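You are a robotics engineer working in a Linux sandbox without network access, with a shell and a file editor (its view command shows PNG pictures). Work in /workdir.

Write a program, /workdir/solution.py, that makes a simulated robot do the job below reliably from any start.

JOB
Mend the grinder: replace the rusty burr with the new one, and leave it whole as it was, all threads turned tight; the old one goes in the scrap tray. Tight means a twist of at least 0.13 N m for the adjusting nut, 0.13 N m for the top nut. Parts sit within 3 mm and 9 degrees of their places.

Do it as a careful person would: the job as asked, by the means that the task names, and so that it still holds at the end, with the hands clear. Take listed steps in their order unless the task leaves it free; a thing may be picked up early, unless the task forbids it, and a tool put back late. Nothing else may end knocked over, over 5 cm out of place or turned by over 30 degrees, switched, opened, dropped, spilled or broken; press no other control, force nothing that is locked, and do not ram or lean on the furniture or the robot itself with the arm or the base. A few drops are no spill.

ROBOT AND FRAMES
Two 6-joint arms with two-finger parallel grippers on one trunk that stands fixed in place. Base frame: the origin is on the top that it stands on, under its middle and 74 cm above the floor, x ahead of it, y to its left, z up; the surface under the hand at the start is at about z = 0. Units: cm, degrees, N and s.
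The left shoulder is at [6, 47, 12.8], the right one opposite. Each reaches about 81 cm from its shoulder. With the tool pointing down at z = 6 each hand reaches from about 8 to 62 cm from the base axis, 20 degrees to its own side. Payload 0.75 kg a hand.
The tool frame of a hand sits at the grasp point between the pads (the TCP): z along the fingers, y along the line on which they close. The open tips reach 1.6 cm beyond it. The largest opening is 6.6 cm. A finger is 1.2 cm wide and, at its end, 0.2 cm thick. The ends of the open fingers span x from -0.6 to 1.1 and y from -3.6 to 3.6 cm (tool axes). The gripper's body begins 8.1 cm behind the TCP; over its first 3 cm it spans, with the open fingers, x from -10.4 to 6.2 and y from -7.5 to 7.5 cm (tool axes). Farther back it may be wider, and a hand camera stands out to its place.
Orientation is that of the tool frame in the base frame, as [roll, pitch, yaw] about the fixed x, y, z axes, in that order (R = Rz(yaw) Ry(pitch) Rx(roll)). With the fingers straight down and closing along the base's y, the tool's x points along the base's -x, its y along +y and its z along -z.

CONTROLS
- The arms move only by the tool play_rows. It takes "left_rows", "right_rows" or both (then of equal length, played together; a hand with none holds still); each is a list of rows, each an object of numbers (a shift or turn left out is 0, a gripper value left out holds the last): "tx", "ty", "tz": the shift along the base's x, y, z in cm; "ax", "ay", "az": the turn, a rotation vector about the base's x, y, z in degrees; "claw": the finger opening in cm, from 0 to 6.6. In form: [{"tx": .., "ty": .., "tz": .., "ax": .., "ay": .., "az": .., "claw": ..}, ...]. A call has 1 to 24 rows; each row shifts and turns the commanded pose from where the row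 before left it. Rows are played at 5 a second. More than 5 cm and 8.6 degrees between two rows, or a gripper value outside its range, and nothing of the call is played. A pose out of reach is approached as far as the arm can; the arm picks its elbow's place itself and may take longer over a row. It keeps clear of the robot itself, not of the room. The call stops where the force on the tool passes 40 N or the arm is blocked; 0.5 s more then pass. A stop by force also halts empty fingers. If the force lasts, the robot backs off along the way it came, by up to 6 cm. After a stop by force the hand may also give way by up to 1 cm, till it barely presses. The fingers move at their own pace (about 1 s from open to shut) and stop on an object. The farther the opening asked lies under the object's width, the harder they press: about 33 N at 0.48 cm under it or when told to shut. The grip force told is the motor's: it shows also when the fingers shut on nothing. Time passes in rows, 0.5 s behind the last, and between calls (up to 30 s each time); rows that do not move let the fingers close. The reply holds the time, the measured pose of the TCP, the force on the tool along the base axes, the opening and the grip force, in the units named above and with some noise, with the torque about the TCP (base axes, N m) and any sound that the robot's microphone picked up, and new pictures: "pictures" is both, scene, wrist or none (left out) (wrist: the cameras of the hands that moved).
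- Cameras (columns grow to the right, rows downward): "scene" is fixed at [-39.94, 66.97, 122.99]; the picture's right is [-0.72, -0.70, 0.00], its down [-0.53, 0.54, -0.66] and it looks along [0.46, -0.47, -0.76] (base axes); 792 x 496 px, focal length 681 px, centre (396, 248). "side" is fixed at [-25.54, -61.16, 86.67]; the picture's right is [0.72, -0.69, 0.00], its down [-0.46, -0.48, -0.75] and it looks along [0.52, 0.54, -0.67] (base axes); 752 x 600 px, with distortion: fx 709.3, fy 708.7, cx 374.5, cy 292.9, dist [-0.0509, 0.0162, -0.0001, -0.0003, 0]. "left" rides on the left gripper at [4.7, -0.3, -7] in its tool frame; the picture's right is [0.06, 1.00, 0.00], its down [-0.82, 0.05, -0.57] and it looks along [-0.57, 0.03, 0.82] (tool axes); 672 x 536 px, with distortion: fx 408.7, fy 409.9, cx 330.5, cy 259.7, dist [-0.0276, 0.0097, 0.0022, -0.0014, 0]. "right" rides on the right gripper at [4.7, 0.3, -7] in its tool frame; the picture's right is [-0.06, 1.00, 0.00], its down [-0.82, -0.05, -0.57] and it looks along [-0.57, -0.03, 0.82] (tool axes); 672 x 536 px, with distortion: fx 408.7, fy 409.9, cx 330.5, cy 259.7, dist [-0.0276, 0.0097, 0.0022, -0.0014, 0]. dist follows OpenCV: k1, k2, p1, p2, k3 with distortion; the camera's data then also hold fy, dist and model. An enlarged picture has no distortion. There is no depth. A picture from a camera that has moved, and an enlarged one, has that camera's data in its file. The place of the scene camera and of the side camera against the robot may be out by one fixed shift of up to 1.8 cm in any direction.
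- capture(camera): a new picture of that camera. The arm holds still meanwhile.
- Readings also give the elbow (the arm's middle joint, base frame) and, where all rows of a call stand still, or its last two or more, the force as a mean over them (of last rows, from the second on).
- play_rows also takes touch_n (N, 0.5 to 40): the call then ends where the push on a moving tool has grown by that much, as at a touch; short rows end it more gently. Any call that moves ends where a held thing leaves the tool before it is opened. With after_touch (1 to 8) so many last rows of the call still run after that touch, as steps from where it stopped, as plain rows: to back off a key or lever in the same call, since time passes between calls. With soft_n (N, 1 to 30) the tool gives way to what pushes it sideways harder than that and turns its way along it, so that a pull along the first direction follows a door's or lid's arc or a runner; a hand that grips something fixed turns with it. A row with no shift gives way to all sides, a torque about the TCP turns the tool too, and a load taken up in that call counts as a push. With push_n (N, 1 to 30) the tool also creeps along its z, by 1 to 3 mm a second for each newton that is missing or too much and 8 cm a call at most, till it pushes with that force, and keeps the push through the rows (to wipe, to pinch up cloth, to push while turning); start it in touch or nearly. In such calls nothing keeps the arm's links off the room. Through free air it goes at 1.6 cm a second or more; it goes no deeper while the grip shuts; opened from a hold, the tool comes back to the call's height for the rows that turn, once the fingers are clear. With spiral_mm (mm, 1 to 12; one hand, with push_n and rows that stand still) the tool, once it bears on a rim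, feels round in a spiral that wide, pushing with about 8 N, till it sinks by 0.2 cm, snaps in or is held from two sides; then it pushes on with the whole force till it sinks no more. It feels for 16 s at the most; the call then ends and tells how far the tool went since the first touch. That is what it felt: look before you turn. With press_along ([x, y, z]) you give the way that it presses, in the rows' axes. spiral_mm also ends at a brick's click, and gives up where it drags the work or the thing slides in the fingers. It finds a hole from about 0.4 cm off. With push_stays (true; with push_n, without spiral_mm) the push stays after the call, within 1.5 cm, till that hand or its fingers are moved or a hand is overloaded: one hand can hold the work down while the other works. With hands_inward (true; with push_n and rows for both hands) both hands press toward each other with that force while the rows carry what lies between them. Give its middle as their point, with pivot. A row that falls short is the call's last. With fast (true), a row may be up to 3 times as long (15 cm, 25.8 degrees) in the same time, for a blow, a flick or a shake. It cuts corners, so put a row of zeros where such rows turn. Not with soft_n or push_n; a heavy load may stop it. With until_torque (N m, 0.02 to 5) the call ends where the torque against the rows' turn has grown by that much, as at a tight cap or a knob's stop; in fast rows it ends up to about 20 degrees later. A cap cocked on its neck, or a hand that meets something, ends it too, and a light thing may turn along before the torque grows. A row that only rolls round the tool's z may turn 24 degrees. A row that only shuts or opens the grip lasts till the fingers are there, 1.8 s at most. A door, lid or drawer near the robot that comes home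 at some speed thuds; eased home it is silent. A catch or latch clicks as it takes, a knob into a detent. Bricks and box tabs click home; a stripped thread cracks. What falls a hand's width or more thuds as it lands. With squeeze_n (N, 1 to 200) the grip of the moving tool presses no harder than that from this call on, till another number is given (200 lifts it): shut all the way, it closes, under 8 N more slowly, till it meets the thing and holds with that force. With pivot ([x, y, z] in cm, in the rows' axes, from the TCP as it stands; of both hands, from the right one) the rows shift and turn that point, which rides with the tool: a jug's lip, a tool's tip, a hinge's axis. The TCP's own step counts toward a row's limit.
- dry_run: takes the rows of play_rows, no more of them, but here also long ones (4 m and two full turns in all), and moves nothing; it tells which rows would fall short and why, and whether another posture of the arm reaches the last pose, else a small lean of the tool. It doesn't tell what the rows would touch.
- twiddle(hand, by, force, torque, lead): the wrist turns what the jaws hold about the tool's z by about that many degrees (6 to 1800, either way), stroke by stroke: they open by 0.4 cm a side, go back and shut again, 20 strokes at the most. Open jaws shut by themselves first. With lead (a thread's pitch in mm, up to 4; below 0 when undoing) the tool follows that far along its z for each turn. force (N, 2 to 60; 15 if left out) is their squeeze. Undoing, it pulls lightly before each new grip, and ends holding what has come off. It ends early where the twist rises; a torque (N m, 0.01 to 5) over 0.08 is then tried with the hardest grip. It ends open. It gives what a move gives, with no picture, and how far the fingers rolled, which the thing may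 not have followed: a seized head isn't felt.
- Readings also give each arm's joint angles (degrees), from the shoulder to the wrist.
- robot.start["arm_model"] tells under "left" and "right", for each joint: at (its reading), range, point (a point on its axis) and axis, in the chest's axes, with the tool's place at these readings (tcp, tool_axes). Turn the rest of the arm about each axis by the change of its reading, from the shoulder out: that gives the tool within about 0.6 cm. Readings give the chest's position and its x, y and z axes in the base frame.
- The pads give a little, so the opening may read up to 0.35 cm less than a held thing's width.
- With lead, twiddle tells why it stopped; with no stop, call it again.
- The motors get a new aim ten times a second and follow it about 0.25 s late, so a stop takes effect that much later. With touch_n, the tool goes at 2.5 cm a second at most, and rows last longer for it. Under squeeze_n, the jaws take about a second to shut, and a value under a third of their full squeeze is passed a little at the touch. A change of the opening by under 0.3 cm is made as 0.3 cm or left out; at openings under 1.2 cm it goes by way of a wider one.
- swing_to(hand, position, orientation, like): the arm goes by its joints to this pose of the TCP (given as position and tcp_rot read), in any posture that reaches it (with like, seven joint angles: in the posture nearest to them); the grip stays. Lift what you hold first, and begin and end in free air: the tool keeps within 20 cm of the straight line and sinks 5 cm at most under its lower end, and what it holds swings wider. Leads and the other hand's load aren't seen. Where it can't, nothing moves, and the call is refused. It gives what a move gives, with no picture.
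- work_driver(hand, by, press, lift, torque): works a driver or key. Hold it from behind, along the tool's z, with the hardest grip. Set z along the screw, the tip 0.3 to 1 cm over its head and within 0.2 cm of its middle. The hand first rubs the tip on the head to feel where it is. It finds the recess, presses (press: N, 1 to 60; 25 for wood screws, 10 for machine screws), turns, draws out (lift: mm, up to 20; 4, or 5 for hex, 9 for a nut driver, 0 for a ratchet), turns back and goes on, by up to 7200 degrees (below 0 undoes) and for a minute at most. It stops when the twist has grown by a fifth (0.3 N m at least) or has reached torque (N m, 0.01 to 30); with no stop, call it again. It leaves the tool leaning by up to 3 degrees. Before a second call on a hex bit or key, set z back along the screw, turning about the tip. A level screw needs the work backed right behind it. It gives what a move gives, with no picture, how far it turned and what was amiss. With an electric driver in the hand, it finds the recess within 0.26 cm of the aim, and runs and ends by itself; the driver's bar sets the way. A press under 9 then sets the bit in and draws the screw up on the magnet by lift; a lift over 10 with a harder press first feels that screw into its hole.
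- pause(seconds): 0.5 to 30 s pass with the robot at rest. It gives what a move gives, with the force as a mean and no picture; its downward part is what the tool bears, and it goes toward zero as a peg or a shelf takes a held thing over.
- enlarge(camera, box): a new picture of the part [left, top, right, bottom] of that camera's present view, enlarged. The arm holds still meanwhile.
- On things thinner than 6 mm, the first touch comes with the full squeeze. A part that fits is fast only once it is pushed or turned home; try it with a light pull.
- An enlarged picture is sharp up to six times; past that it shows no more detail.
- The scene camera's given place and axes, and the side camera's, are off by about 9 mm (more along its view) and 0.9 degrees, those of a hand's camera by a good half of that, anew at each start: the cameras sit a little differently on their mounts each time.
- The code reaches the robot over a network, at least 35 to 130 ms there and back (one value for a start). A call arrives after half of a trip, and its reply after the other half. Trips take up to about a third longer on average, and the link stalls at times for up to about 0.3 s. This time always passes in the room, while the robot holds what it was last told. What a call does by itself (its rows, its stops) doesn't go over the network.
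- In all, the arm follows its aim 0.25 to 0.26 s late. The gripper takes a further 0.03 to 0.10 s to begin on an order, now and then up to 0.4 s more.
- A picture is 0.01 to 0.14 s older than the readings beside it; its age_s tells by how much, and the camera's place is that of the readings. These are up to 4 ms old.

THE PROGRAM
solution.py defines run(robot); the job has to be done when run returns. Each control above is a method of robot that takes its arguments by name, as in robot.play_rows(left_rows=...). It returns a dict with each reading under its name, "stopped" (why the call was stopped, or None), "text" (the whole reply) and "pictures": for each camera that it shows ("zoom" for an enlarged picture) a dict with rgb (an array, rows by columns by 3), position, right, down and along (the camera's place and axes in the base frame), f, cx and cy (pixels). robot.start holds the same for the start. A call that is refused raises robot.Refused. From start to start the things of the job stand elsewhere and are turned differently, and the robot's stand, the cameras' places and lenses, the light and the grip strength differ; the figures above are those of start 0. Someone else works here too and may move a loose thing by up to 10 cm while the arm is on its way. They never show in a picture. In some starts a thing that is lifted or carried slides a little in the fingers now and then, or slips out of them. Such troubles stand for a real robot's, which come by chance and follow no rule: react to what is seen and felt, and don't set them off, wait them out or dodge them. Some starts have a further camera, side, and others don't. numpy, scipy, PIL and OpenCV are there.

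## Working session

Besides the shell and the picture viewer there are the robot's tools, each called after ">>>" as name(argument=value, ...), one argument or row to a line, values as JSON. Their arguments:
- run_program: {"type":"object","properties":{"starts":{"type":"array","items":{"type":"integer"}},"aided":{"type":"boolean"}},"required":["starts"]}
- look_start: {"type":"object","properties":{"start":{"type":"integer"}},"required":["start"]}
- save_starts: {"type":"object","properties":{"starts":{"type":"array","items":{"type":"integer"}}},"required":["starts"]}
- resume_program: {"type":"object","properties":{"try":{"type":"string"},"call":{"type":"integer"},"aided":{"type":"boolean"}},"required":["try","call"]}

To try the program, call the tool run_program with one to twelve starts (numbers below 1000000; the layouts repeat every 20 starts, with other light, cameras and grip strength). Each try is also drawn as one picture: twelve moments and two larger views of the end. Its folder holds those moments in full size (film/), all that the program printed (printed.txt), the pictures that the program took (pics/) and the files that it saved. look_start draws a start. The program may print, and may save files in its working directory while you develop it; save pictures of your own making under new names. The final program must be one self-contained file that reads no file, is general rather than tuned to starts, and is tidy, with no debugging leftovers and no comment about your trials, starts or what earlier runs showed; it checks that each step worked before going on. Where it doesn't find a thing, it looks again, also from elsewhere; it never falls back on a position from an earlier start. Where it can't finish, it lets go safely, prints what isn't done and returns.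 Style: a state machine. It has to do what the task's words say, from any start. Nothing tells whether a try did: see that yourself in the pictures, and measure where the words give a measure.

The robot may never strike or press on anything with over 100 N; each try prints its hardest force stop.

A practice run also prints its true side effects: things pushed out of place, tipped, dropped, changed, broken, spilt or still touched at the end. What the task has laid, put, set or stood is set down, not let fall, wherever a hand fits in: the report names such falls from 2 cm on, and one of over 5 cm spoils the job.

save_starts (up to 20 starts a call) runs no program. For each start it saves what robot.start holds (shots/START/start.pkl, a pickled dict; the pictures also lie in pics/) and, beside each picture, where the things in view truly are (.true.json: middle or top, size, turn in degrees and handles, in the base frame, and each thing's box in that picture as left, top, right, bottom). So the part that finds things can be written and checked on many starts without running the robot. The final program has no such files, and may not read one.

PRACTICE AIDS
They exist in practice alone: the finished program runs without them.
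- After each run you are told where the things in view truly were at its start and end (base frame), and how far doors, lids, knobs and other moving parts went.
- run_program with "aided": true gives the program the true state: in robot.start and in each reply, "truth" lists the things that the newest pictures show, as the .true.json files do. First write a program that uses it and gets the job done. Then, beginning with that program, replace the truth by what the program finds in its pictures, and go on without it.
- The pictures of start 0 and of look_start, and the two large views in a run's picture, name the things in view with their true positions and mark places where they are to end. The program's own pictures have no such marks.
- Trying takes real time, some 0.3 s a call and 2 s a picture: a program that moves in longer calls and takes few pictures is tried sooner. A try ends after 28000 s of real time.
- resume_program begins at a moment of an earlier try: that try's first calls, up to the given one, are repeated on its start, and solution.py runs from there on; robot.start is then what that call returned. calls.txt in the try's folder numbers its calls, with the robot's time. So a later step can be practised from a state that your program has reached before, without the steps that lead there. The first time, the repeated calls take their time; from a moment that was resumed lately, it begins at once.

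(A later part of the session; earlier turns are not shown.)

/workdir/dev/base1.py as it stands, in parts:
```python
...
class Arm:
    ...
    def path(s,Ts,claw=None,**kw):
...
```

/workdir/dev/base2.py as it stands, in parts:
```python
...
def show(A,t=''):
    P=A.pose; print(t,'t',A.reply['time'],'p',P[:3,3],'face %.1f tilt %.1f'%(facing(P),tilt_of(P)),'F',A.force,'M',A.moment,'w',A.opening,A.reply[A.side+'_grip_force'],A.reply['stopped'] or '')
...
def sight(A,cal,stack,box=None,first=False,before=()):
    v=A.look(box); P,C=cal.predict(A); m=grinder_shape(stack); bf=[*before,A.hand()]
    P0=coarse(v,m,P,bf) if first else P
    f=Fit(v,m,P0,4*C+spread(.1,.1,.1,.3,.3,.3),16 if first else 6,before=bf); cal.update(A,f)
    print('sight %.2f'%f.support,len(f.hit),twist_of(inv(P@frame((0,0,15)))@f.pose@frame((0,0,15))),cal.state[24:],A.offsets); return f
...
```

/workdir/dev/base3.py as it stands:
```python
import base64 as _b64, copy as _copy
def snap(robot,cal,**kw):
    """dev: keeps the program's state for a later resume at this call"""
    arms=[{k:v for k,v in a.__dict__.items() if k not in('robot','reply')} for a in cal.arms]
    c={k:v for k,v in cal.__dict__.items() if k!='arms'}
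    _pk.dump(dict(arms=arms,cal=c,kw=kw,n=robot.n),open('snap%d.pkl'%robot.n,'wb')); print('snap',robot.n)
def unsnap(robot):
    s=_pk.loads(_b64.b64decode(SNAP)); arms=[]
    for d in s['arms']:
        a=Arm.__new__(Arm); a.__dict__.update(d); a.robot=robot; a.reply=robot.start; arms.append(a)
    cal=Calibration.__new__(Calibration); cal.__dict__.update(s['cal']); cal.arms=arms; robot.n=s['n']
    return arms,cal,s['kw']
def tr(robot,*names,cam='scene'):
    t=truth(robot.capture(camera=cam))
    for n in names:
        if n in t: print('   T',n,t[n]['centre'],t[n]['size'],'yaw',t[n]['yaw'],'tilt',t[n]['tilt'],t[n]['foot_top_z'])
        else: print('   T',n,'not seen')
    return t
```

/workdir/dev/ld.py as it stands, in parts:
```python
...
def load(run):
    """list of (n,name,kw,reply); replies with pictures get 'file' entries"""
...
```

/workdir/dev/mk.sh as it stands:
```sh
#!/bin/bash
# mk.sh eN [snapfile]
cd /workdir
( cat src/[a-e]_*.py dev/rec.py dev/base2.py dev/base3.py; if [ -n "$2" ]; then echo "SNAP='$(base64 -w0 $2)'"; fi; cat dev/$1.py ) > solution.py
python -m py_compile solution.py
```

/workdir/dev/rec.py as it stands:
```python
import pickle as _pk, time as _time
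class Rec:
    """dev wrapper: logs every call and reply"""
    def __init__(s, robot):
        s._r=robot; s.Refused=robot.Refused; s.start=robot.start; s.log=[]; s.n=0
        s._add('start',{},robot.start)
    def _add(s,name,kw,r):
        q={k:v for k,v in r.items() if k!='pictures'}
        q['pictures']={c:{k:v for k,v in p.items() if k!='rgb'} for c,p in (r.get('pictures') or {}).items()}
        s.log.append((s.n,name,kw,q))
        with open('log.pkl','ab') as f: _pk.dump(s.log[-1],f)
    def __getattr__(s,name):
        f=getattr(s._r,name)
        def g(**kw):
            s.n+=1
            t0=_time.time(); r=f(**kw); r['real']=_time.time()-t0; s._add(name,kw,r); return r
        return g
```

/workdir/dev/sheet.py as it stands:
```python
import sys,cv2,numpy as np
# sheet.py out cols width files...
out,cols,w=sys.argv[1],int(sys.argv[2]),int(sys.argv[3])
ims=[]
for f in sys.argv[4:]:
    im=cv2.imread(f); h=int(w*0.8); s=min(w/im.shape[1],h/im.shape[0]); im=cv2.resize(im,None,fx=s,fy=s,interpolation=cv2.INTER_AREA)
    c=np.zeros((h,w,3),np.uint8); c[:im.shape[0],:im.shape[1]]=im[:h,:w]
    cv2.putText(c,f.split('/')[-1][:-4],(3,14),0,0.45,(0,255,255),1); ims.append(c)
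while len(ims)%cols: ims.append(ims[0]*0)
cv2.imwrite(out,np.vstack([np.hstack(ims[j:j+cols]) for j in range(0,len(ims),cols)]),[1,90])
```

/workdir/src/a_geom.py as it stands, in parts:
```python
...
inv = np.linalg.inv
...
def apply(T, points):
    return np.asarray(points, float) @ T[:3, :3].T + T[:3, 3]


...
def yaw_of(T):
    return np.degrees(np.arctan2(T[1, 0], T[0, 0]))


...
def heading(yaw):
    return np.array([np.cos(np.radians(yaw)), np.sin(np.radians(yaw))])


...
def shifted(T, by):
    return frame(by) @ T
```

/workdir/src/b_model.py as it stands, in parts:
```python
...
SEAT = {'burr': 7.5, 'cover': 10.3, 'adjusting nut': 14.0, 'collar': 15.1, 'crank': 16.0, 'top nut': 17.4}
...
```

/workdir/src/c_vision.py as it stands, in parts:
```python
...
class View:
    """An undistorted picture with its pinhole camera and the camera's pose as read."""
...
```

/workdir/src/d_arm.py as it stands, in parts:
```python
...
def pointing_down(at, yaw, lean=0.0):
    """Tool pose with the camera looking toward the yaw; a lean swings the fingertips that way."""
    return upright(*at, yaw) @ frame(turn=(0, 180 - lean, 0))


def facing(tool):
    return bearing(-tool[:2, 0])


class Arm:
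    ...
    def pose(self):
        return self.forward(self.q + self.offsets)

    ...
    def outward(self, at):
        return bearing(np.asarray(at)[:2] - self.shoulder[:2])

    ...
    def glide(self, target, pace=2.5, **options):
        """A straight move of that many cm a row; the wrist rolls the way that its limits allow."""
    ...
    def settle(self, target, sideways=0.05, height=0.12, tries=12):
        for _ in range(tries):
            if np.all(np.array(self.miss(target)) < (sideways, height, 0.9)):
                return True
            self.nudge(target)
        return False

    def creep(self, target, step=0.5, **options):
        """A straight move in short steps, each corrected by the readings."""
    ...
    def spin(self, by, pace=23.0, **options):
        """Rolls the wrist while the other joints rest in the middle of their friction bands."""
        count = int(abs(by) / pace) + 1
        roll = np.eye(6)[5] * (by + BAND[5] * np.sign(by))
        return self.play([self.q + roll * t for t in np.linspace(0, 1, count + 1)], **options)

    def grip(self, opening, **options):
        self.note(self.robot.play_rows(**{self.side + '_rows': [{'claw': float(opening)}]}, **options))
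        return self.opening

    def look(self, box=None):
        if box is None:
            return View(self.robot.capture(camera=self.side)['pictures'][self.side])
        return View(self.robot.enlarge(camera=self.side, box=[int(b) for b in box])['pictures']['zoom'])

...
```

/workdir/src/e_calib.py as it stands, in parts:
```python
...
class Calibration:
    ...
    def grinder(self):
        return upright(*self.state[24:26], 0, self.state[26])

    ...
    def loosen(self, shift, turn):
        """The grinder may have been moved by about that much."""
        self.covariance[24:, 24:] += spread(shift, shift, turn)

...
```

>>> run_program(
  starts=[3],
  aided=true,
)

```text
start 3: the program ran to its end; ended at 131 s after 101 calls; force stops 0; side effects: none; picture: runs/011_start3/film.png
truly, at the start (base frame, cm): grinder middle [27.2, 11.2, 9.3], turned -105.0 degrees; burr middle [12.9, -10.0, 1.8], turned -121.0 degrees; hopper cover middle [27.5, 11.1, 12.2], turned -105.0 degrees; locking collar middle [27.5, 11.1, 15.5], turned -105.0 degrees; grinder crank middle [26.4, 7.0, 17.9], turned -105.0 degrees; adjusting nut middle [27.5, 11.1, 14.6], turned -105.0 degrees; top nut middle [27.5, 11.1, 18.4], turned -105.0 degrees; boxmill scrap top [30.6, -9.0, 0.4], turned -120.0 degrees; leaflet middle [53.7, 23.5, 13.3], turned -108.0 degrees; scrap tray middle [30.6, -9.0, 1.1], turned -120.0 degrees
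truly, at the end (base frame, cm): grinder middle [27.2, 11.2, 9.3], turned -105.0 degrees; burr middle [12.9, -10.0, 1.8], turned -121.0 degrees; hopper cover middle [27.5, 11.1, 12.2], turned -105.0 degrees; locking collar middle [27.5, 11.2, 15.6], turned -105.0 degrees; grinder crank middle [26.3, 6.9, 17.7], turned -105.0 degrees; adjusting nut middle [27.5, 11.1, 14.6], turned -105.0 degrees; top nut middle [27.5, 11.1, 19.0], turned -149.0 degrees; boxmill scrap top [30.6, -9.0, 0.4], turned -120.0 degrees; scrap tray middle [30.6, -9.0, 1.1], turned -120.0 degrees; leaflet middle [53.7, 23.5, 13.3], turned -108.0 degrees
 [-0.12 -0.09  0.  ] w 3.84 0.1 
sight 0.78 268 [ 0.04  0.02  0.01  0.1  -0.12  0.36] [  27.39   11.11 -104.43] [-1.56  0.55 -0.48  1.85  2.44  3.67]
set 1 t 104.5 p [27.41 11.14 19.77] face 144.3 tilt 0.6 F [ 2.5 -4.   1.5] M [ 0.06 -0.05  0.  ] w 3.84 0.1 
shut t 105.5 p [27.43 11.16 19.77] face 144.3 tilt 0.6 F [ 1.5 -3.   0. ] M [-0.14 -0.08  0.  ] w 2.38 29.7 
  spun t 109.1 p [27.46 11.16 19.77] face 104.0 tilt 0.6 F [0.1 0.2 0.1] M [-0.01 -0.05  0.01] w 2.38 30.0 
  e [ 0.05 -0.68  0.    0.08 -0.64  0.65] 12.691480159759521
   T top nut [27.5, 11.1, 19.0] [2.5, 2.5, 2.0] yaw -69.0 tilt 1 [18.0, 20.0]
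   T grinder [27.2, 11.2, 9.3] [13.6, 14.2, 18.6] yaw -105.0 tilt 0 [0.0, 18.6]
snap 83
   T top nut [27.5, 11.1, 19.0] [2.5, 2.5, 2.0] yaw -68.0 tilt 0 [18.0, 20.0]
back t 113.8 p [27.45 11.07 19.78] face 145.1 tilt 0.8 F [ 1.1 -3.   1.5] M [ 0.09  0.02 -0.01] w 3.77 0.1 
sight 0.82 272 [-0.03 -0.03 -0.04 -0.17  0.11 -0.2 ] [  27.39   11.12 -104.57] [-1.56  0.53 -0.51  1.84  2.41  3.66]
set 1 t 114.7 p [27.42 11.13 19.79] face 145.1 tilt 0.1 F [ 2.7 -4.4  1. ] M [-0.03  0.06  0.  ] w 3.77 0.1 
shut t 115.7 p [27.3  11.22 19.8 ] face 145.2 tilt 0.3 F [ 1.9 -4.4  1.4] M [ 0.09  0.08 -0.02] w 2.41 30.2 
  spun t 119.3 p [27.42 11.29 19.96] face 105.1 tilt 0.4 F [-1.1  2.6 -0.3] M [0.04 0.03 0.04] w 2.41 30.3 
  e [ 0.09 -0.45 -0.14  0.17 -0.72  0.43] 10.539608001708984
   T top nut [27.5, 11.1, 19.2] [2.5, 2.5, 2.0] yaw -109.0 tilt 0 [18.2, 20.2]
   T grinder [27.2, 11.2, 9.3] [13.6, 14.2, 18.6] yaw -105.0 tilt 0 [0.0, 18.6]
snap 91
   T top nut [27.5, 11.2, 19.0] [2.5, 2.5, 2.0] yaw -107.0 tilt 0 [18.0, 20.0]
back t 124.0 p [27.39 11.24 19.95] face 144.7 tilt 0.4 F [-1.9  1.7 -0.9] M [-0.06 -0.1   0.  ] w 3.81 0.0 
sight 0.79 272 [-0.05  0.01 -0.   -0.04 -0.1   0.01] [  27.41   11.16 -104.6 ] [-1.55  0.53 -0.51  1.81  2.42  3.65]
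set 1 t 125.0 p [27.41 11.2  19.87] face 144.4 tilt 0.1 F [-1.2  4.8 -2.1] M [-0.11 -0.06  0.  ] w 3.81 0.0 
shut t 126.2 p [27.43 11.16 19.88] face 144.5 tilt 0.1 F [-2.5  4.2 -0.6] M [-0.12 -0.08  0.01] w 2.35 30.0 
  spun t 129.8 p [27.43 11.13 19.89] face 104.7 tilt 0.3 F [-0.3  1.1 -0.2] M [ 0.04  0.05 -0.01] w 2.35 30.3 
  e [-0.06 -0.63 -0.21  0.12 -0.53  0.08] 14.631763935089111
   T top nut [27.5, 11.1, 19.0] [2.5, 2.5, 2.0] yaw -149.0 tilt 0 [18.0, 20.0]
   T grinder [27.2, 11.2, 9.3] [13.6, 14.2, 18.6] yaw -105.0 tilt 0 [0.0, 18.6]
snap 99
   T top nut [27.5, 11.1, 19.0] [2.5, 2.5, 2.0] yaw -149.0 tilt 0 [18.0, 20.0]
```

```bash
cd /workdir && grep -E "top nut|spun|set |snap" runs/011_start3/printed.txt | cut -c1-150
```

```text
set 0 t 31.9 p [27.45 11.09 19.26] face 144.7 tilt 0.2 F [ 0.2 -1.7  0.9] M [0.09 0.04 0.01] w 3.81 0.0 
  spun t 36.9 p [27.47 11.08 19.32] face 104.4 tilt 0.5 F [ 1.3 -2.   4.3] M [ 0.08  0.   -0.03] w 2.35 30.2 
   T top nut [27.5, 11.1, 18.5] [2.5, 2.5, 2.0] yaw -149.0 tilt 0 [17.5, 19.5]
snap 28
   T top nut [27.5, 11.1, 18.5] [2.5, 2.5, 2.0] yaw -149.0 tilt 0 [17.5, 19.5]
set 0 t 41.7 p [27.48 11.09 19.32] face 144.2 tilt 0.5 F [ 1.  -1.1  0.1] M [ 0.11  0.06 -0.05] w 3.84 0.1 
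  spun t 46.6 p [27.46 11.09 19.38] face 103.8 tilt 0.6 F [-0.2 -0.7  1.3] M [ 0.15  0.13 -0.04] w 2.38 30.5 
   T top nut [27.5, 11.1, 18.6] [2.5, 2.5, 2.0] yaw 172.0 tilt 0 [17.6, 19.6]
snap 35
   T top nut [27.5, 11.1, 18.6] [2.5, 2.5, 2.0] yaw 172.0 tilt 0 [17.6, 19.6]
set 0 t 51.5 p [27.48 11.07 19.38] face 144.3 tilt 0.7 F [ 1.1 -1.9  0.6] M [ 0.09  0.11 -0.01] w 3.77 0.1 
  spun t 56.4 p [27.43 11.08 19.45] face 103.6 tilt 0.8 F [ 0.8  0.1 -0.1] M [ 0.13  0.01 -0.01] w 2.41 30.0 
   T top nut [27.5, 11.1, 18.7] [2.5, 2.5, 2.0] yaw 132.0 tilt 0 [17.7, 19.7]
snap 42
   T top nut [27.5, 11.1, 18.7] [2.5, 2.5, 2.0] yaw 132.0 tilt 0 [17.7, 19.7]
set 2 t 62.8 p [27.42 11.17 19.63] face 144.4 tilt 0.3 F [-1.3  3.1 -1.4] M [ 0.05 -0.03  0.01] w 3.81 0.1 
  spun t 67.7 p [27.43 11.15 19.69] face 104.4 tilt 0.3 F [0.8 0.6 4.1] M [ 0.07  0.16 -0.05] w 2.35 29.9 
   T top nut [27.5, 11.1, 18.7] [2.5, 2.5, 2.0] yaw 91.0 tilt 0 [17.7, 19.7]
snap 51
   T top nut [27.5, 11.1, 18.7] [2.5, 2.5, 2.0] yaw 91.0 tilt 0 [17.7, 19.7]
set 1 t 73.3 p [27.45 11.09 19.67] face 144.4 tilt 0.2 F [ 2.5 -5.4  1.7] M [0.17 0.04 0.01] w 3.84 0.1 
  spun t 78.0 p [27.44 11.12 19.72] face 104.1 tilt 0.3 F [ 1.  -2.3  1.6] M [0.   0.15 0.01] w 2.38 29.7 
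   T top nut [27.5, 11.1, 18.8] [2.5, 2.5, 2.0] yaw 51.0 tilt 0 [17.8, 19.8]
snap 59
   T top nut [27.5, 11.1, 18.8] [2.5, 2.5, 2.0] yaw 51.0 tilt 0 [17.8, 19.8]
set 0 t 82.8 p [27.43 11.15 19.62] face 144.7 tilt 0.0 F [ 0.5 -2.3  0. ] M [-0.04 -0.03  0.04] w 3.77 0.2 
  spun t 87.5 p [27.42 11.2  19.69] face 104.5 tilt 0.3 F [ 0.1 -1.2  6. ] M [ 0.03 -0.12 -0.07] w 2.41 29.6 
   T top nut [27.5, 11.1, 18.9] [2.5, 2.5, 2.0] yaw 10.0 tilt 0 [17.9, 19.9]
snap 66
   T top nut [27.5, 11.1, 18.9] [2.5, 2.5, 2.0] yaw 10.0 tilt 0 [17.9, 19.9]
set 2 t 94.0 p [27.44 11.11 19.74] face 144.8 tilt 0.2 F [-1.4  2.6  0.4] M [ 0.14  0.02 -0.01] w 3.81 0.1 
  spun t 98.7 p [27.44 11.03 19.85] face 104.9 tilt 0.3 F [-0.8  0.9  0.2] M [-0.01  0.08  0.04] w 2.35 29.9 
   T top nut [27.5, 11.2, 19.0] [2.5, 2.5, 2.0] yaw -30.0 tilt 0 [18.0, 20.0]
snap 75
   T top nut [27.5, 11.2, 19.0] [2.5, 2.5, 2.0] yaw -30.0 tilt 0 [18.0, 20.0]
set 1 t 104.5 p [27.41 11.14 19.77] face 144.3 tilt 0.6 F [ 2.5 -4.   1.5] M [ 0.06 -0.05  0.  ] w 3.84 0.1 
  spun t 109.1 p [27.46 11.16 19.77] face 104.0 tilt 0.6 F [0.1 0.2 0.1] M [-0.01 -0.05  0.01] w 2.38 30.0 
   T top nut [27.5, 11.1, 19.0] [2.5, 2.5, 2.0] yaw -69.0 tilt 1 [18.0, 20.0]
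snap 83
   T top nut [27.5, 11.1, 19.0] [2.5, 2.5, 2.0] yaw -68.0 tilt 0 [18.0, 20.0]
set 1 t 114.7 p [27.42 11.13 19.79] face 145.1 tilt 0.1 F [ 2.7 -4.4  1. ] M [-0.03  0.06  0.  ] w 3.77 0.1 
  spun t 119.3 p [27.42 11.29 19.96] face 105.1 tilt 0.4 F [-1.1  2.6 -0.3] M [0.04 0.03 0.04] w 2.41 30.3 
   T top nut [27.5, 11.1, 19.2] [2.5, 2.5, 2.0] yaw -109.0 tilt 0 [18.2, 20.2]
snap 91
   T top nut [27.5, 11.2, 19.0] [2.5, 2.5, 2.0] yaw -107.0 tilt 0 [18.0, 20.0]
set 1 t 125.0 p [27.41 11.2  19.87] face 144.4 tilt 0.1 F [-1.2  4.8 -2.1] M [-0.11 -0.06  0.  ] w 3.81 0.0 
  spun t 129.8 p [27.43 11.13 19.89] face 104.7 tilt 0.3 F [-0.3  1.1 -0.2] M [ 0.04  0.05 -0.01] w 2.35 30.3 
   T top nut [27.5, 11.1, 19.0] [2.5, 2.5, 2.0] yaw -149.0 tilt 0 [18.0, 20.0]
snap 99
   T top nut [27.5, 11.1, 19.0] [2.5, 2.5, 2.0] yaw -149.0 tilt 0 [18.0, 20.0]
```

```bash
cd /workdir
cat >> dev/base3.py <<'EOF'
def zoom_on(robot,A,cal,z,half,cam=None):
    """zoomed picture round the shaft at that height"""
    if cam is None:
        q=apply(inv(A.camera)@cal.grinder,[0,0,z]); f,c,size=409,np.array([330,260]),np.array([672,536])
    else:
        p=robot.capture(camera=cam)['pictures'][cam]; v=View(p); q=apply(inv(v.read)@cal.grinder,[0,0,z]); f,c,size=v.f,v.centre,v.size
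    u=f*q[:2]/q[2]+c; h=f*half/q[2]*np.array([size[0]/size[1],1]); u=np.clip(u,h,size-h)
    return robot.enlarge(camera=cam or A.side,box=[int(b) for b in(*(u-h),*(u+h))])
def put(robot,A,xy,z,yaw,up=25,op=5):
    P=A.pose; A.glide(pointing_down([*P[:2,3],up],facing(P)))
    A.glide(pointing_down([*xy,up],yaw)); A.glide(pointing_down([*xy,z+1.5],yaw)); A.creep(pointing_down([*xy,z-.1],yaw)); show(A,'put')
    A.grip(op); A.glide(pointing_down([*xy,z+5],yaw)); A.look(); A.glide(pointing_down([*xy,up],yaw))
def tour(robot,A,cal,stack,z,half):
    c=cal.grinder[:2,3]; o=A.outward(c)
    for roll,back,h,lean in((0,9,z+3,0),(60,5,z+7,0),(-60,-4.7,max(z+6,21.5),-30)):
        A.glide(pointing_down([*A.pose[:2,3],25],facing(A.pose))); T=pointing_down([*(c-back*heading(o+roll)),max(h,21.5)],o+roll,lean); A.glide(shifted(T,(0,0,2))); A.glide(T)
        sight(A,cal,stack); zoom_on(robot,A,cal,z,half)
    A.glide(pointing_down([*c,25],o))
def take(robot,A,cal,stack,z,yaw,op):
    c=cal.grinder[:2,3]; A.grip(op); T=pointing_down([*c,22],yaw); A.glide(T); A.settle(T,.1,.3); sight(A,cal,stack); c=cal.grinder[:2,3]
    T=pointing_down([*c,z],yaw); A.creep(T,1); A.settle(T,.08,.1); A.look(); A.grip(0); show(A,'shut'); A.look()
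EOF
cat > dev/e8.py <<'EOF'
def run(robot):
    robot=Rec(robot); arms,cal,kw=unsnap(robot); A=arms[0]; stack=list(SEAT)[1:-1]
    c=cal.grinder[:2,3]; o=A.outward(c); g=yaw_of(cal.grinder); z=A.pose[2,3]-18.0
    A.creep(shifted(A.pose,(0,0,2))); show(A,'lift'); tr(robot,'top nut','grinder',cam='left')
    put(robot,A,(10,20),z,-80); tr(robot,'top nut'); snap(robot,cal)
    tour(robot,A,cal,stack,17.5,2.5); zoom_on(robot,A,cal,16,8,'scene'); snap(robot,cal)
    take(robot,A,cal,stack,17.75,g+180,3.8); snap(robot,cal); z=A.pose[2,3]-16
    for i in range(4):
        A.creep(pointing_down([*c,18.7+i],g+180)); show(A,'lift'); tr(robot,'grinder crank','grinder',cam='left')
    snap(robot,cal)
EOF
dev/mk.sh e8 runs/011_start3/snap99.pkl
```

```text
(no output)
```

>>> resume_program(
  try="runs/011_start3",
  call=99,
  aided=true,
)

```text
start 3: the program ran to its end; ended at 211 s after 82 calls; force stops 0; side effects: boxmill crank is still touched; picture: runs/012_start3/film.png
truly, at the start (base frame, cm): grinder middle [27.2, 11.2, 9.3], turned -105.0 degrees; burr middle [12.9, -10.0, 1.8], turned -121.0 degrees; hopper cover middle [27.5, 11.1, 12.2], turned -105.0 degrees; locking collar middle [27.5, 11.1, 15.5], turned -105.0 degrees; grinder crank middle [26.4, 7.0, 17.9], turned -105.0 degrees; adjusting nut middle [27.5, 11.1, 14.6], turned -105.0 degrees; top nut middle [27.5, 11.1, 18.4], turned -105.0 degrees; boxmill scrap top [30.6, -9.0, 0.4], turned -120.0 degrees; leaflet middle [53.7, 23.5, 13.3], turned -108.0 degrees; scrap tray middle [30.6, -9.0, 1.1], turned -120.0 degrees
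truly, at the end (base frame, cm): grinder middle [27.2, 11.2, 9.3], turned -105.0 degrees; burr middle [12.9, -10.0, 1.8], turned -121.0 degrees; hopper cover middle [27.5, 11.1, 12.2], turned -105.0 degrees; locking collar middle [27.5, 11.2, 15.6], turned -105.0 degrees; grinder crank middle [26.3, 7.1, 21.7], turned -105.0 degrees; adjusting nut middle [27.5, 11.1, 14.6], turned -105.0 degrees; top nut middle [10.3, 20.5, 1.0], turned 27.0 degrees; boxmill scrap top [30.6, -9.0, 0.4], turned -120.0 degrees; scrap tray middle [30.6, -9.0, 1.1], turned -120.0 degrees; leaflet middle [53.7, 23.5, 13.3], turned -108.0 degrees
lift t 134.9 p [27.43 11.11 22.05] face 104.7 tilt 0.3 F [-1.2  2.8 -3.2] M [-0.08 -0.1   0.  ] w 2.35 29.7 
   T top nut [27.5, 11.0, 21.1] [2.5, 2.5, 2.0] yaw -149.0 tilt 0 [20.1, 22.2]
   T grinder [27.2, 11.2, 9.3] [13.6, 14.2, 18.6] yaw -105.0 tilt 0 [0.0, 18.6]
put t 148.0 p [10.   20.02  1.94] face -79.2 tilt 0.2 F [-1.1  1.5 14. ] M [0.23 0.01 0.03] w 2.35 29.7 
   T top nut [10.3, 20.5, 1.0] [2.5, 2.5, 2.0] yaw 27.0 tilt 0 [0.0, 2.0]
snap 117
sight 0.75 335 [ 0.03  0.04  0.01 -0.05 -0.06  0.02] [  27.41   11.17 -104.61] [-1.55  0.48 -0.42  1.79  2.4   3.61]
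sight 0.92 275 [-0.05  0.03  0.03 -0.09  0.16  0.11] [  27.41   11.15 -104.47] [-1.49  0.52 -0.43  1.81  2.32  3.76]
sight 0.79 360 [ 0.01 -0.07 -0.1  -0.12  0.08  0.16] [  27.37   11.21 -104.36] [-1.51  0.32 -0.27  1.77  2.24  3.8 ]
snap 135
sight 0.90 285 [-0.   -0.03  0.04  0.19 -0.11  0.05] [  27.35   11.22 -104.3 ] [-1.52  0.38 -0.27  1.79  2.28  3.86]
shut t 198.5 p [27.32 11.16 17.62] face 75.5 tilt 0.4 F [ 2.6 -2.7 -0.9] M [-0.05 -0.01 -0.05] w 2.48 29.8 
snap 165
lift t 201.6 p [27.31 11.18 18.67] face 75.0 tilt 0.4 F [-1.4 -0.6 -5.6] M [-0.14 -0.09 -0.03] w 2.48 30.3 
   T grinder crank [26.3, 6.9, 18.8] [11.1, 2.6, 3.9] yaw -105.0 tilt 5 [16.4, 21.2]
   T grinder [27.2, 11.2, 9.3] [13.6, 14.2, 18.6] yaw -105.0 tilt 0 [0.0, 18.6]
lift t 204.6 p [27.33 11.31 19.63] face 74.7 tilt 0.2 F [ 0.5 -4.  -4.7] M [-0.11 -0.07 -0.03] w 2.48 29.8 
   T grinder crank [26.3, 7.1, 19.7] [11.1, 2.6, 3.9] yaw -105.0 tilt 5 [17.3, 22.1]
   T grinder [27.2, 11.2, 9.3] [13.6, 14.2, 18.6] yaw -105.0 tilt 0 [0.0, 18.6]
lift t 207.7 p [27.34 11.42 20.64] face 75.1 tilt 0.9 F [-1.4  4.6 -2.2] M [-0.1  -0.04 -0.01] w 2.48 30.3 
   T grinder crank [26.3, 7.2, 20.7] [11.1, 2.6, 3.9] yaw -105.0 tilt 6 [18.1, 23.2]
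   T grinder [27.2, 11.2, 9.3] [13.6, 14.2, 18.6] yaw -105.0 tilt 0 [0.0, 18.6]
lift t 210.8 p [27.39 11.41 21.7 ] face 74.6 tilt 0.4 F [ 0.3  0.6 -2.9] M [-0.1  -0.01  0.  ] w 2.48 29.8 
   T grinder crank [26.3, 7.1, 21.7] [11.1, 2.6, 3.9] yaw -105.0 tilt 5 [19.3, 24.2]
   T grinder [27.2, 11.2, 9.3] [13.6, 14.2, 18.6] yaw -105.0 tilt 0 [0.0, 18.6]
snap 181
```

```bash
cd /workdir && ls runs/012_start3/pics/*.png | tr '\n' ' ' | sed 's#runs/012_start3/pics/##g'; python dev/sheet.py v/a.jpg 3 600 $(ls runs/012_start3/pics/*zoom.png) $(ls runs/012_start3/pics/*left.png | tail -5 | sed -n '1p;5p')
```

```text
120_left.png 126_left.png 138_left.png 140_scene.png 144_left.png 145_zoom.png 149_left.png 151_zoom.png 155_left.png 156_zoom.png 158_scene.png 159_zoom.png 170_left.png 189_left.png 192_left.png 196_left.png 200_left.png 204_left.png 209_left.png 
```

View /workdir/v/a.jpg

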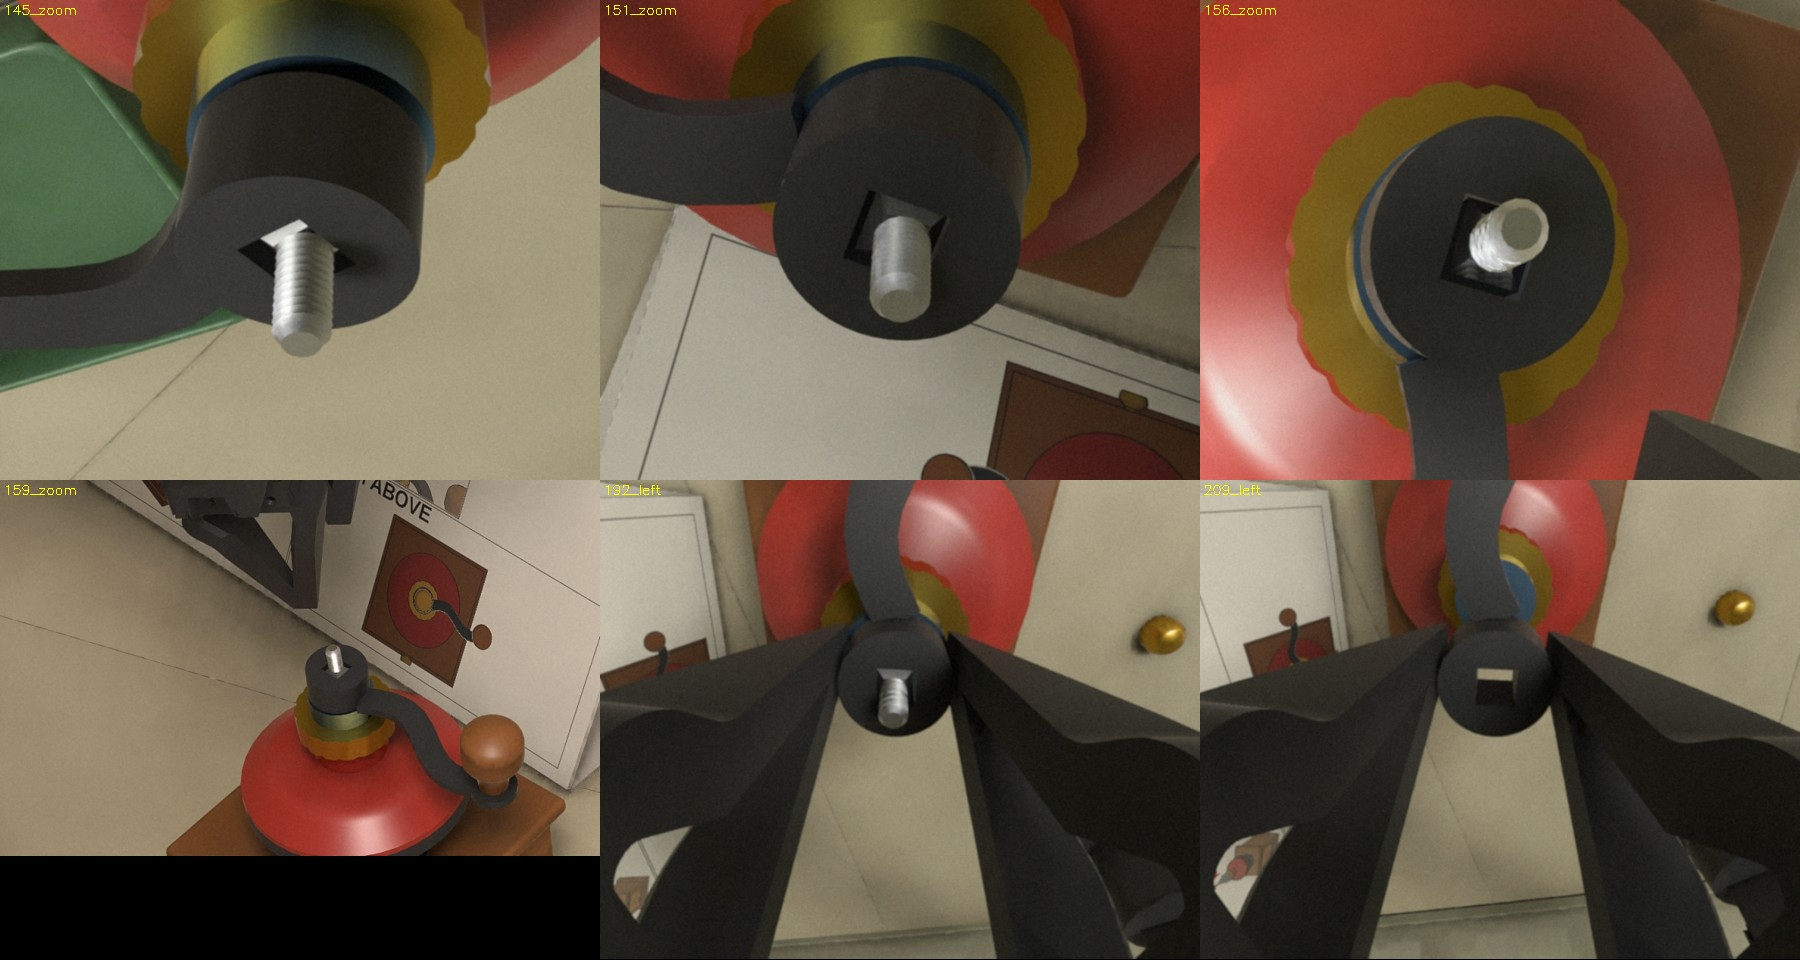

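```bash
cd /workdir && cat > dev/e9.py <<'EOF'
def run(robot):
    robot=Rec(robot); arms,cal,kw=unsnap(robot); A=arms[0]; stack=list(SEAT)[1:-2]
    c=cal.grinder[:2,3]; o=A.outward(c); g=yaw_of(cal.grinder); z=1.62
    put(robot,A,(32,30),z,20); tr(robot,'grinder crank',cam='left'); snap(robot,cal)
    tour(robot,A,cal,stack,17,2.5); zoom_on(robot,A,cal,16,8,'scene'); snap(robot,cal)
    take(robot,A,cal,stack,16.85,o,4.2); z=A.pose[2,3]-15.1; c=cal.grinder[:2,3]
    A.creep(pointing_down([*c,21.5],o)); show(A,'lift'); tr(robot,'locking collar','grinder',cam='left'); A.look((230,110,430,270))
    put(robot,A,(17,27),z,-60); tr(robot,'locking collar',cam='left'); stack.pop()
    tour(robot,A,cal,stack,16.5,2.8); zoom_on(robot,A,cal,16,8,'scene'); snap(robot,cal)
    A.grip(5.6); T=pointing_down([*c,22],o-160); A.glide(T); A.settle(T); sight(A,cal,stack); c=cal.grinder[:2,3]
    z=14; A.creep(pointing_down([*c,z+1.7],o-160),1)
    for s in range(9):
        A.spin(-160-A.q[5])
        SEAT['adjusting nut']=z
        sight(A,cal,stack); c=cal.grinder[:2,3]
        T=pointing_down([*c,z+1.7],facing(A.pose)); n=robot.n; A.settle(T,.08,.15); show(A,'set %d'%(robot.n-n))
        A.grip(0)
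        A.spin(320); show(A,'  spun')
        snap(robot,cal)
        A.grip(5.6); t=tr(robot,'adjusting nut','grinder',cam='left'); cal.loosen(.05,.5); z=t['adjusting nut']['foot_top_z'][0]
EOF
dev/mk.sh e9 runs/012_start3/snap181.pkl
```

```text
(no output)
```

>>> resume_program(
  try="runs/012_start3",
  call=181,
  aided=true,
)

```text
start 3: the program crashed; ended at 244 s after 24 calls; force stops 0; side effects: none; picture: runs/013_start3/film.png
truly, at the start (base frame, cm): grinder middle [27.2, 11.2, 9.3], turned -105.0 degrees; burr middle [12.9, -10.0, 1.8], turned -121.0 degrees; hopper cover middle [27.5, 11.1, 12.2], turned -105.0 degrees; locking collar middle [27.5, 11.1, 15.5], turned -105.0 degrees; grinder crank middle [26.4, 7.0, 17.9], turned -105.0 degrees; adjusting nut middle [27.5, 11.1, 14.6], turned -105.0 degrees; top nut middle [27.5, 11.1, 18.4], turned -105.0 degrees; boxmill scrap top [30.6, -9.0, 0.4], turned -120.0 degrees; leaflet middle [53.7, 23.5, 13.3], turned -108.0 degrees; scrap tray middle [30.6, -9.0, 1.1], turned -120.0 degrees
truly, at the end (base frame, cm): grinder middle [27.2, 11.2, 9.3], turned -105.0 degrees; burr middle [12.9, -10.0, 1.8], turned -121.0 degrees; hopper cover middle [27.5, 11.1, 12.2], turned -105.0 degrees; locking collar middle [27.5, 11.2, 15.6], turned -105.0 degrees; grinder crank middle [28.8, 28.4, 2.0], turned -159.0 degrees; adjusting nut middle [27.5, 11.1, 14.6], turned -105.0 degrees; top nut middle [10.3, 20.5, 1.0], turned 27.0 degrees; boxmill scrap top [30.6, -9.0, 0.4], turned -120.0 degrees; scrap tray middle [30.6, -9.0, 1.1], turned -120.0 degrees; leaflet middle [53.7, 23.5, 13.3], turned -108.0 degrees
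put t 219.8 p [32.35 30.05  1.52] face 19.1 tilt 0.1 F [-4.1  2.2 21.9] M [0.49 0.31 0.03] w 2.48 29.8 
   T grinder crank [28.8, 28.4, 2.0] [11.1, 2.6, 3.9] yaw -159.0 tilt 0 [0.0, 3.9]
snap 191
sight 0.95 276 [-0.01  0.1  -0.03 -0.04 -0.08 -0.02] [  27.34   11.23 -104.3 ] [-1.46  0.32 -0.2   1.8   2.32  3.88]
sight 0.92 331 [ 0.01 -0.05  0.01 -0.2  -0.11 -0.08] [  27.35   11.23 -104.39] [-1.48  0.34 -0.21  1.7   2.28  3.77]
Traceback (most recent call last):
  File "solution.py", line 632, in run
    tour(robot,A,cal,stack,17,2.5); zoom_on(robot,A,cal,16,8,'scene'); snap(robot,cal)
    ~~~~^^^^^^^^^^^^^^^^^^^^^^^^^^
  File "solution.py", line 622, in tour
    sight(A,cal,stack); zoom_on(robot,A,cal,z,half)
    ~~~~~^^^^^^^^^^^^^
  File "solution.py", line 576, in sight
    f=Fit(v,m,P0,4*C+spread(.1,.1,.1,.3,.3,.3),16 if first else 6,before=bf); cal.update(A,f)
                                                                              ~~~~~~~~~~^^^^^
  File "solution.py", line 521, in update
    weight = inv(np.eye(6) + fit.information @ spread(0.01, 0.01, 0.02, 0.05, 0.05, 0.1)) @ fit.information
                             ^^^^^^^^^^^^^^^
AttributeError: 'Fit' object has no attribute 'information'
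```

```bash
cd /workdir && tail -12 runs/013_start3/calls.txt; python dev/sheet.py v/a.jpg 3 600 $(ls runs/013_start3/pics/*.png | tail -6); python - <<'EOF'
import sys; sys.path.insert(0,'dev')
from ld import *
L=load('runs/013_start3')
for n,name,kw,r in L[-6:]:
    print(n,name,len(kw.get('left_rows',[])),r.get('left_position'),r.get('left_tcp_rot'),r.get('left_joint angles'),r.get('stopped'))
EOF
```

```text
194 231.2 s play_rows
195 231.3 s capture
196 231.4 s enlarge
197 232.4 s play_rows
198 235.2 s play_rows
199 237.5 s play_rows
200 237.5 s capture
201 237.7 s enlarge
202 238.9 s play_rows
203 241.7 s play_rows
204 243.7 s play_rows
205 243.8 s capture
200 capture 0 None None None None
201 enlarge 0 None None None None
202 play_rows 3 [20.26, 11.19, 24.65] [-179.1, 4.8, 172.7] [70.3, 3.0, 0.0, 83.0, -3.8, 91.0, 62.7] None
203 play_rows 18 [20.43, 11.61, 23.4] [-158.4, -32.2, 116.2] [58.3, 25.5, 0.0, 61.0, 22.9, 125.1, 8.6] None
204 play_rows 9 [11.05, 12.13, 22.12] [-150.4, -33.7, 89.1] [71.7, 22.7, 0.0, 70.3, 22.2, 125.4, -3.4] None
205 capture 0 None None None None
```

View /workdir/v/a.jpg

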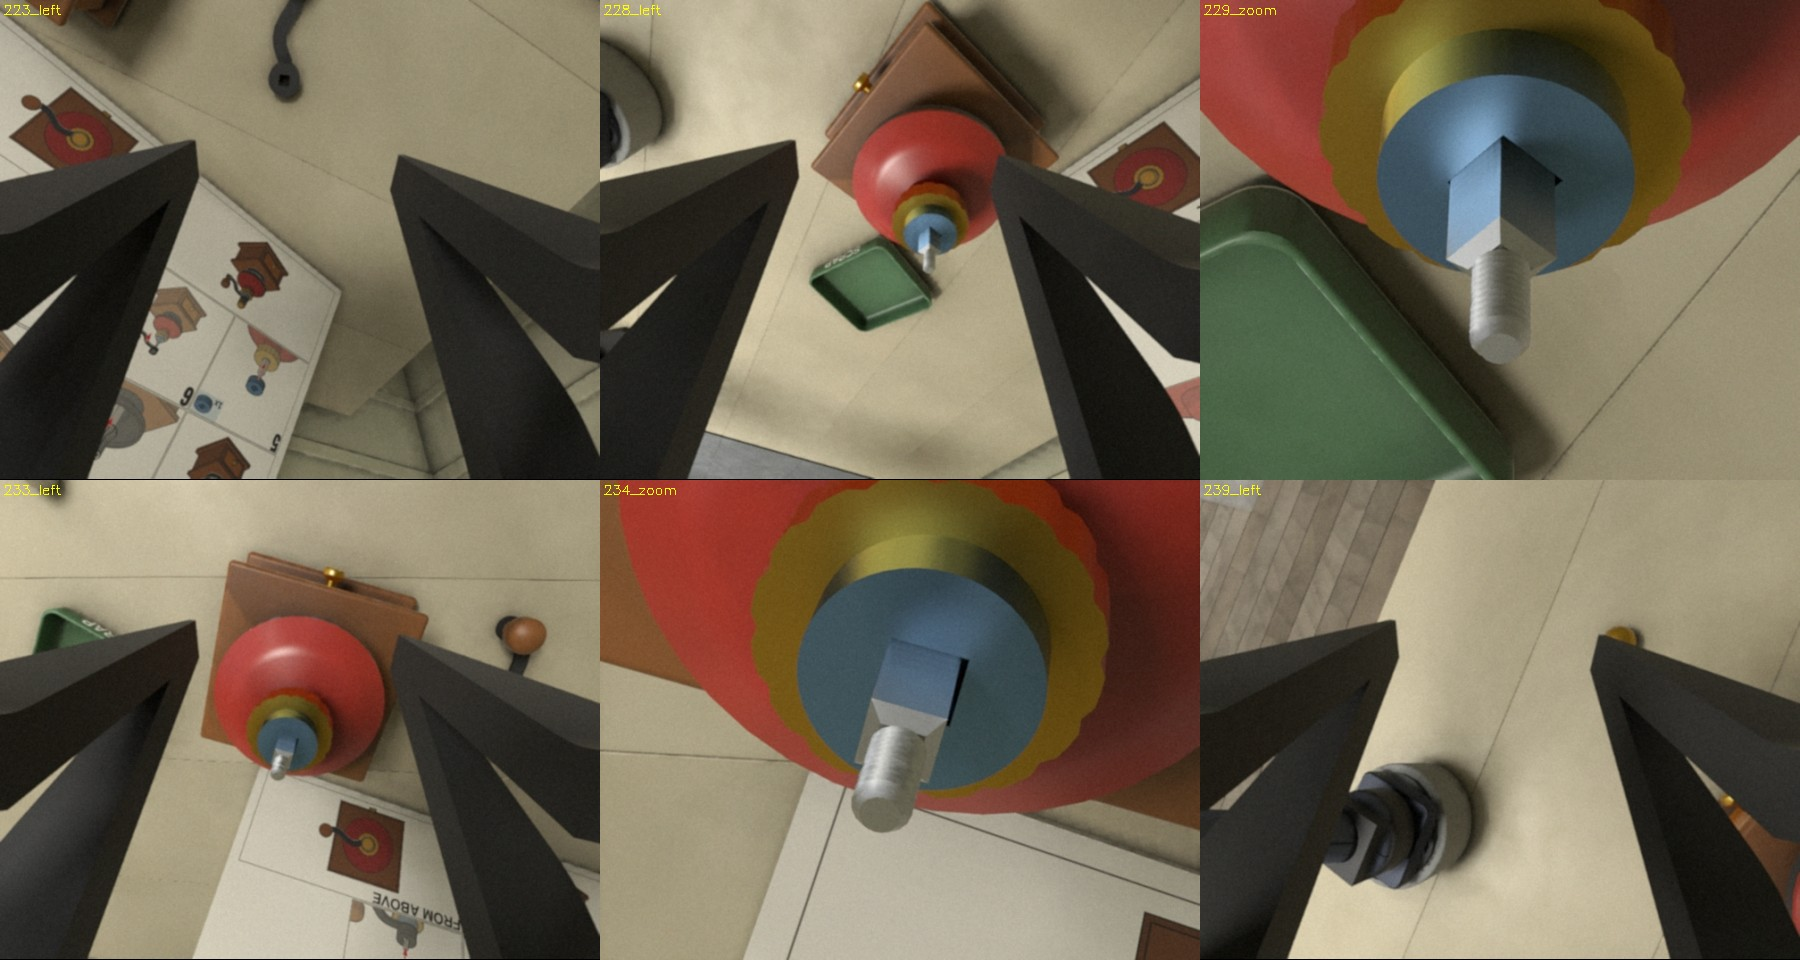

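```bash
cd /workdir && sed -i 's/,(-60,-4.7,max(z+6,21.5),-30))/,(-70,1,max(z+5,21.5),0))/' dev/base3.py && python - <<'EOF'
s=open('dev/e9.py').read()
s=s.replace("    put(robot,A,(32,30),z,20); tr(robot,'grinder crank',cam='left'); snap(robot,cal)\n","")
open('dev/e9.py','w').write(s)
EOF
dev/mk.sh e9 runs/013_start3/snap191.pkl
```

```text
(no output)
```

>>> resume_program(
  try="runs/013_start3",
  call=191,
  aided=true,
)

```text
start 3: the program crashed; ended at 322 s after 76 calls; force stops 7, the hardest at 72 N; side effects: none; picture: runs/014_start3/film.png
truly, at the start (base frame, cm): grinder middle [27.2, 11.2, 9.3], turned -105.0 degrees; burr middle [12.9, -10.0, 1.8], turned -121.0 degrees; hopper cover middle [27.5, 11.1, 12.2], turned -105.0 degrees; locking collar middle [27.5, 11.1, 15.5], turned -105.0 degrees; grinder crank middle [26.4, 7.0, 17.9], turned -105.0 degrees; adjusting nut middle [27.5, 11.1, 14.6], turned -105.0 degrees; top nut middle [27.5, 11.1, 18.4], turned -105.0 degrees; boxmill scrap top [30.6, -9.0, 0.4], turned -120.0 degrees; leaflet middle [53.7, 23.5, 13.3], turned -108.0 degrees; scrap tray middle [30.6, -9.0, 1.1], turned -120.0 degrees
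truly, at the end (base frame, cm): grinder middle [33.2, 6.2, 9.3], turned -137.0 degrees; burr middle [12.9, -10.0, 1.8], turned -121.0 degrees; hopper cover middle [33.3, 6.0, 12.2], turned -137.0 degrees; locking collar middle [33.3, 6.0, 15.6], turned -142.0 degrees; grinder crank middle [28.8, 28.4, 2.0], turned -159.0 degrees; adjusting nut middle [33.3, 6.0, 14.6], turned -137.0 degrees; top nut middle [10.3, 20.5, 1.0], turned 27.0 degrees; boxmill scrap top [30.5, -9.2, 0.4], turned -120.0 degrees; leaflet middle [56.7, 23.1, 13.3], turned -101.0 degrees
sight 0.96 276 [-0.02  0.17 -0.    0.06 -0.06 -0.  ] [  27.33   11.24 -104.25] [-1.43  0.28 -0.1   1.86  2.33  3.92]
sight 0.95 333 [ 0.01 -0.09 -0.01 -0.28 -0.03 -0.1 ] [  27.34   11.24 -104.4 ] [-1.48  0.29 -0.14  1.74  2.27  3.72]
sight 0.98 234 [ 0.   -0.01 -0.09  0.08 -0.28 -0.  ] [  27.31   11.28 -104.27] [-1.46  0.17 -0.08  1.73  2.31  3.94]
snap 209
sight 0.26 188 [ 0.14 -0.17 -0.03  0.31  0.13 -0.14] [  27.31   11.26 -104.23] [-1.59  0.08 -0.09  1.79  2.26  3.97]
shut t 288.1 p [ 2.65 10.42 22.03] face -140.5 tilt 34.7 F [ 0.  -4.5  0.4] M [0.05 0.05 0.  ] w 0.0 21.0 
lift t 292.2 p [25.21  9.32 10.44] face -51.7 tilt 35.4 F [ 0.3 -1.4  0.5] M [0.07 0.07 0.06] w 0.0 21.4 
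   T locking collar [33.3, 6.0, 15.6] [2.8, 2.8, 0.9] yaw -137.0 tilt 0 [15.1, 16.0]
   T grinder [33.2, 6.2, 9.3] [13.6, 14.2, 18.6] yaw -137.0 tilt 0 [0.0, 18.6]
put t 314.4 p [44.3  45.06  8.22] face 58.9 tilt 85.1 F [ 0.  -1.3  2.7] M [0.25 0.41 0.11] w 0.0 0.1 stopped in row 21 (left hand): the force on the tool passed its limit at 72 N (the readings are from after the stop); the commanded pose is now the measured one
   T locking collar [33.3, 6.0, 15.6] [2.8, 2.8, 0.9] yaw -142.0 tilt 0 [15.1, 16.0]
Traceback (most recent call last):
  File "solution.py", line 635, in run
    tour(robot,A,cal,stack,16.5,2.8); zoom_on(robot,A,cal,16,8,'scene'); snap(robot,cal)
    ~~~~^^^^^^^^^^^^^^^^^^^^^^^^^^^^
  File "solution.py", line 622, in tour
    sight(A,cal,stack); zoom_on(robot,A,cal,z,half)
    ~~~~~^^^^^^^^^^^^^
  File "solution.py", line 576, in sight
    f=Fit(v,m,P0,4*C+spread(.1,.1,.1,.3,.3,.3),16 if first else 6,before=bf); cal.update(A,f)
                                                                              ~~~~~~~~~~^^^^^
  File "solution.py", line 521, in update
    weight = inv(np.eye(6) + fit.information @ spread(0.01, 0.01, 0.02, 0.05, 0.05, 0.1)) @ fit.information
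                             ^^^^^^^^^^^^^^^
AttributeError: 'Fit' object has no attribute 'information'
```

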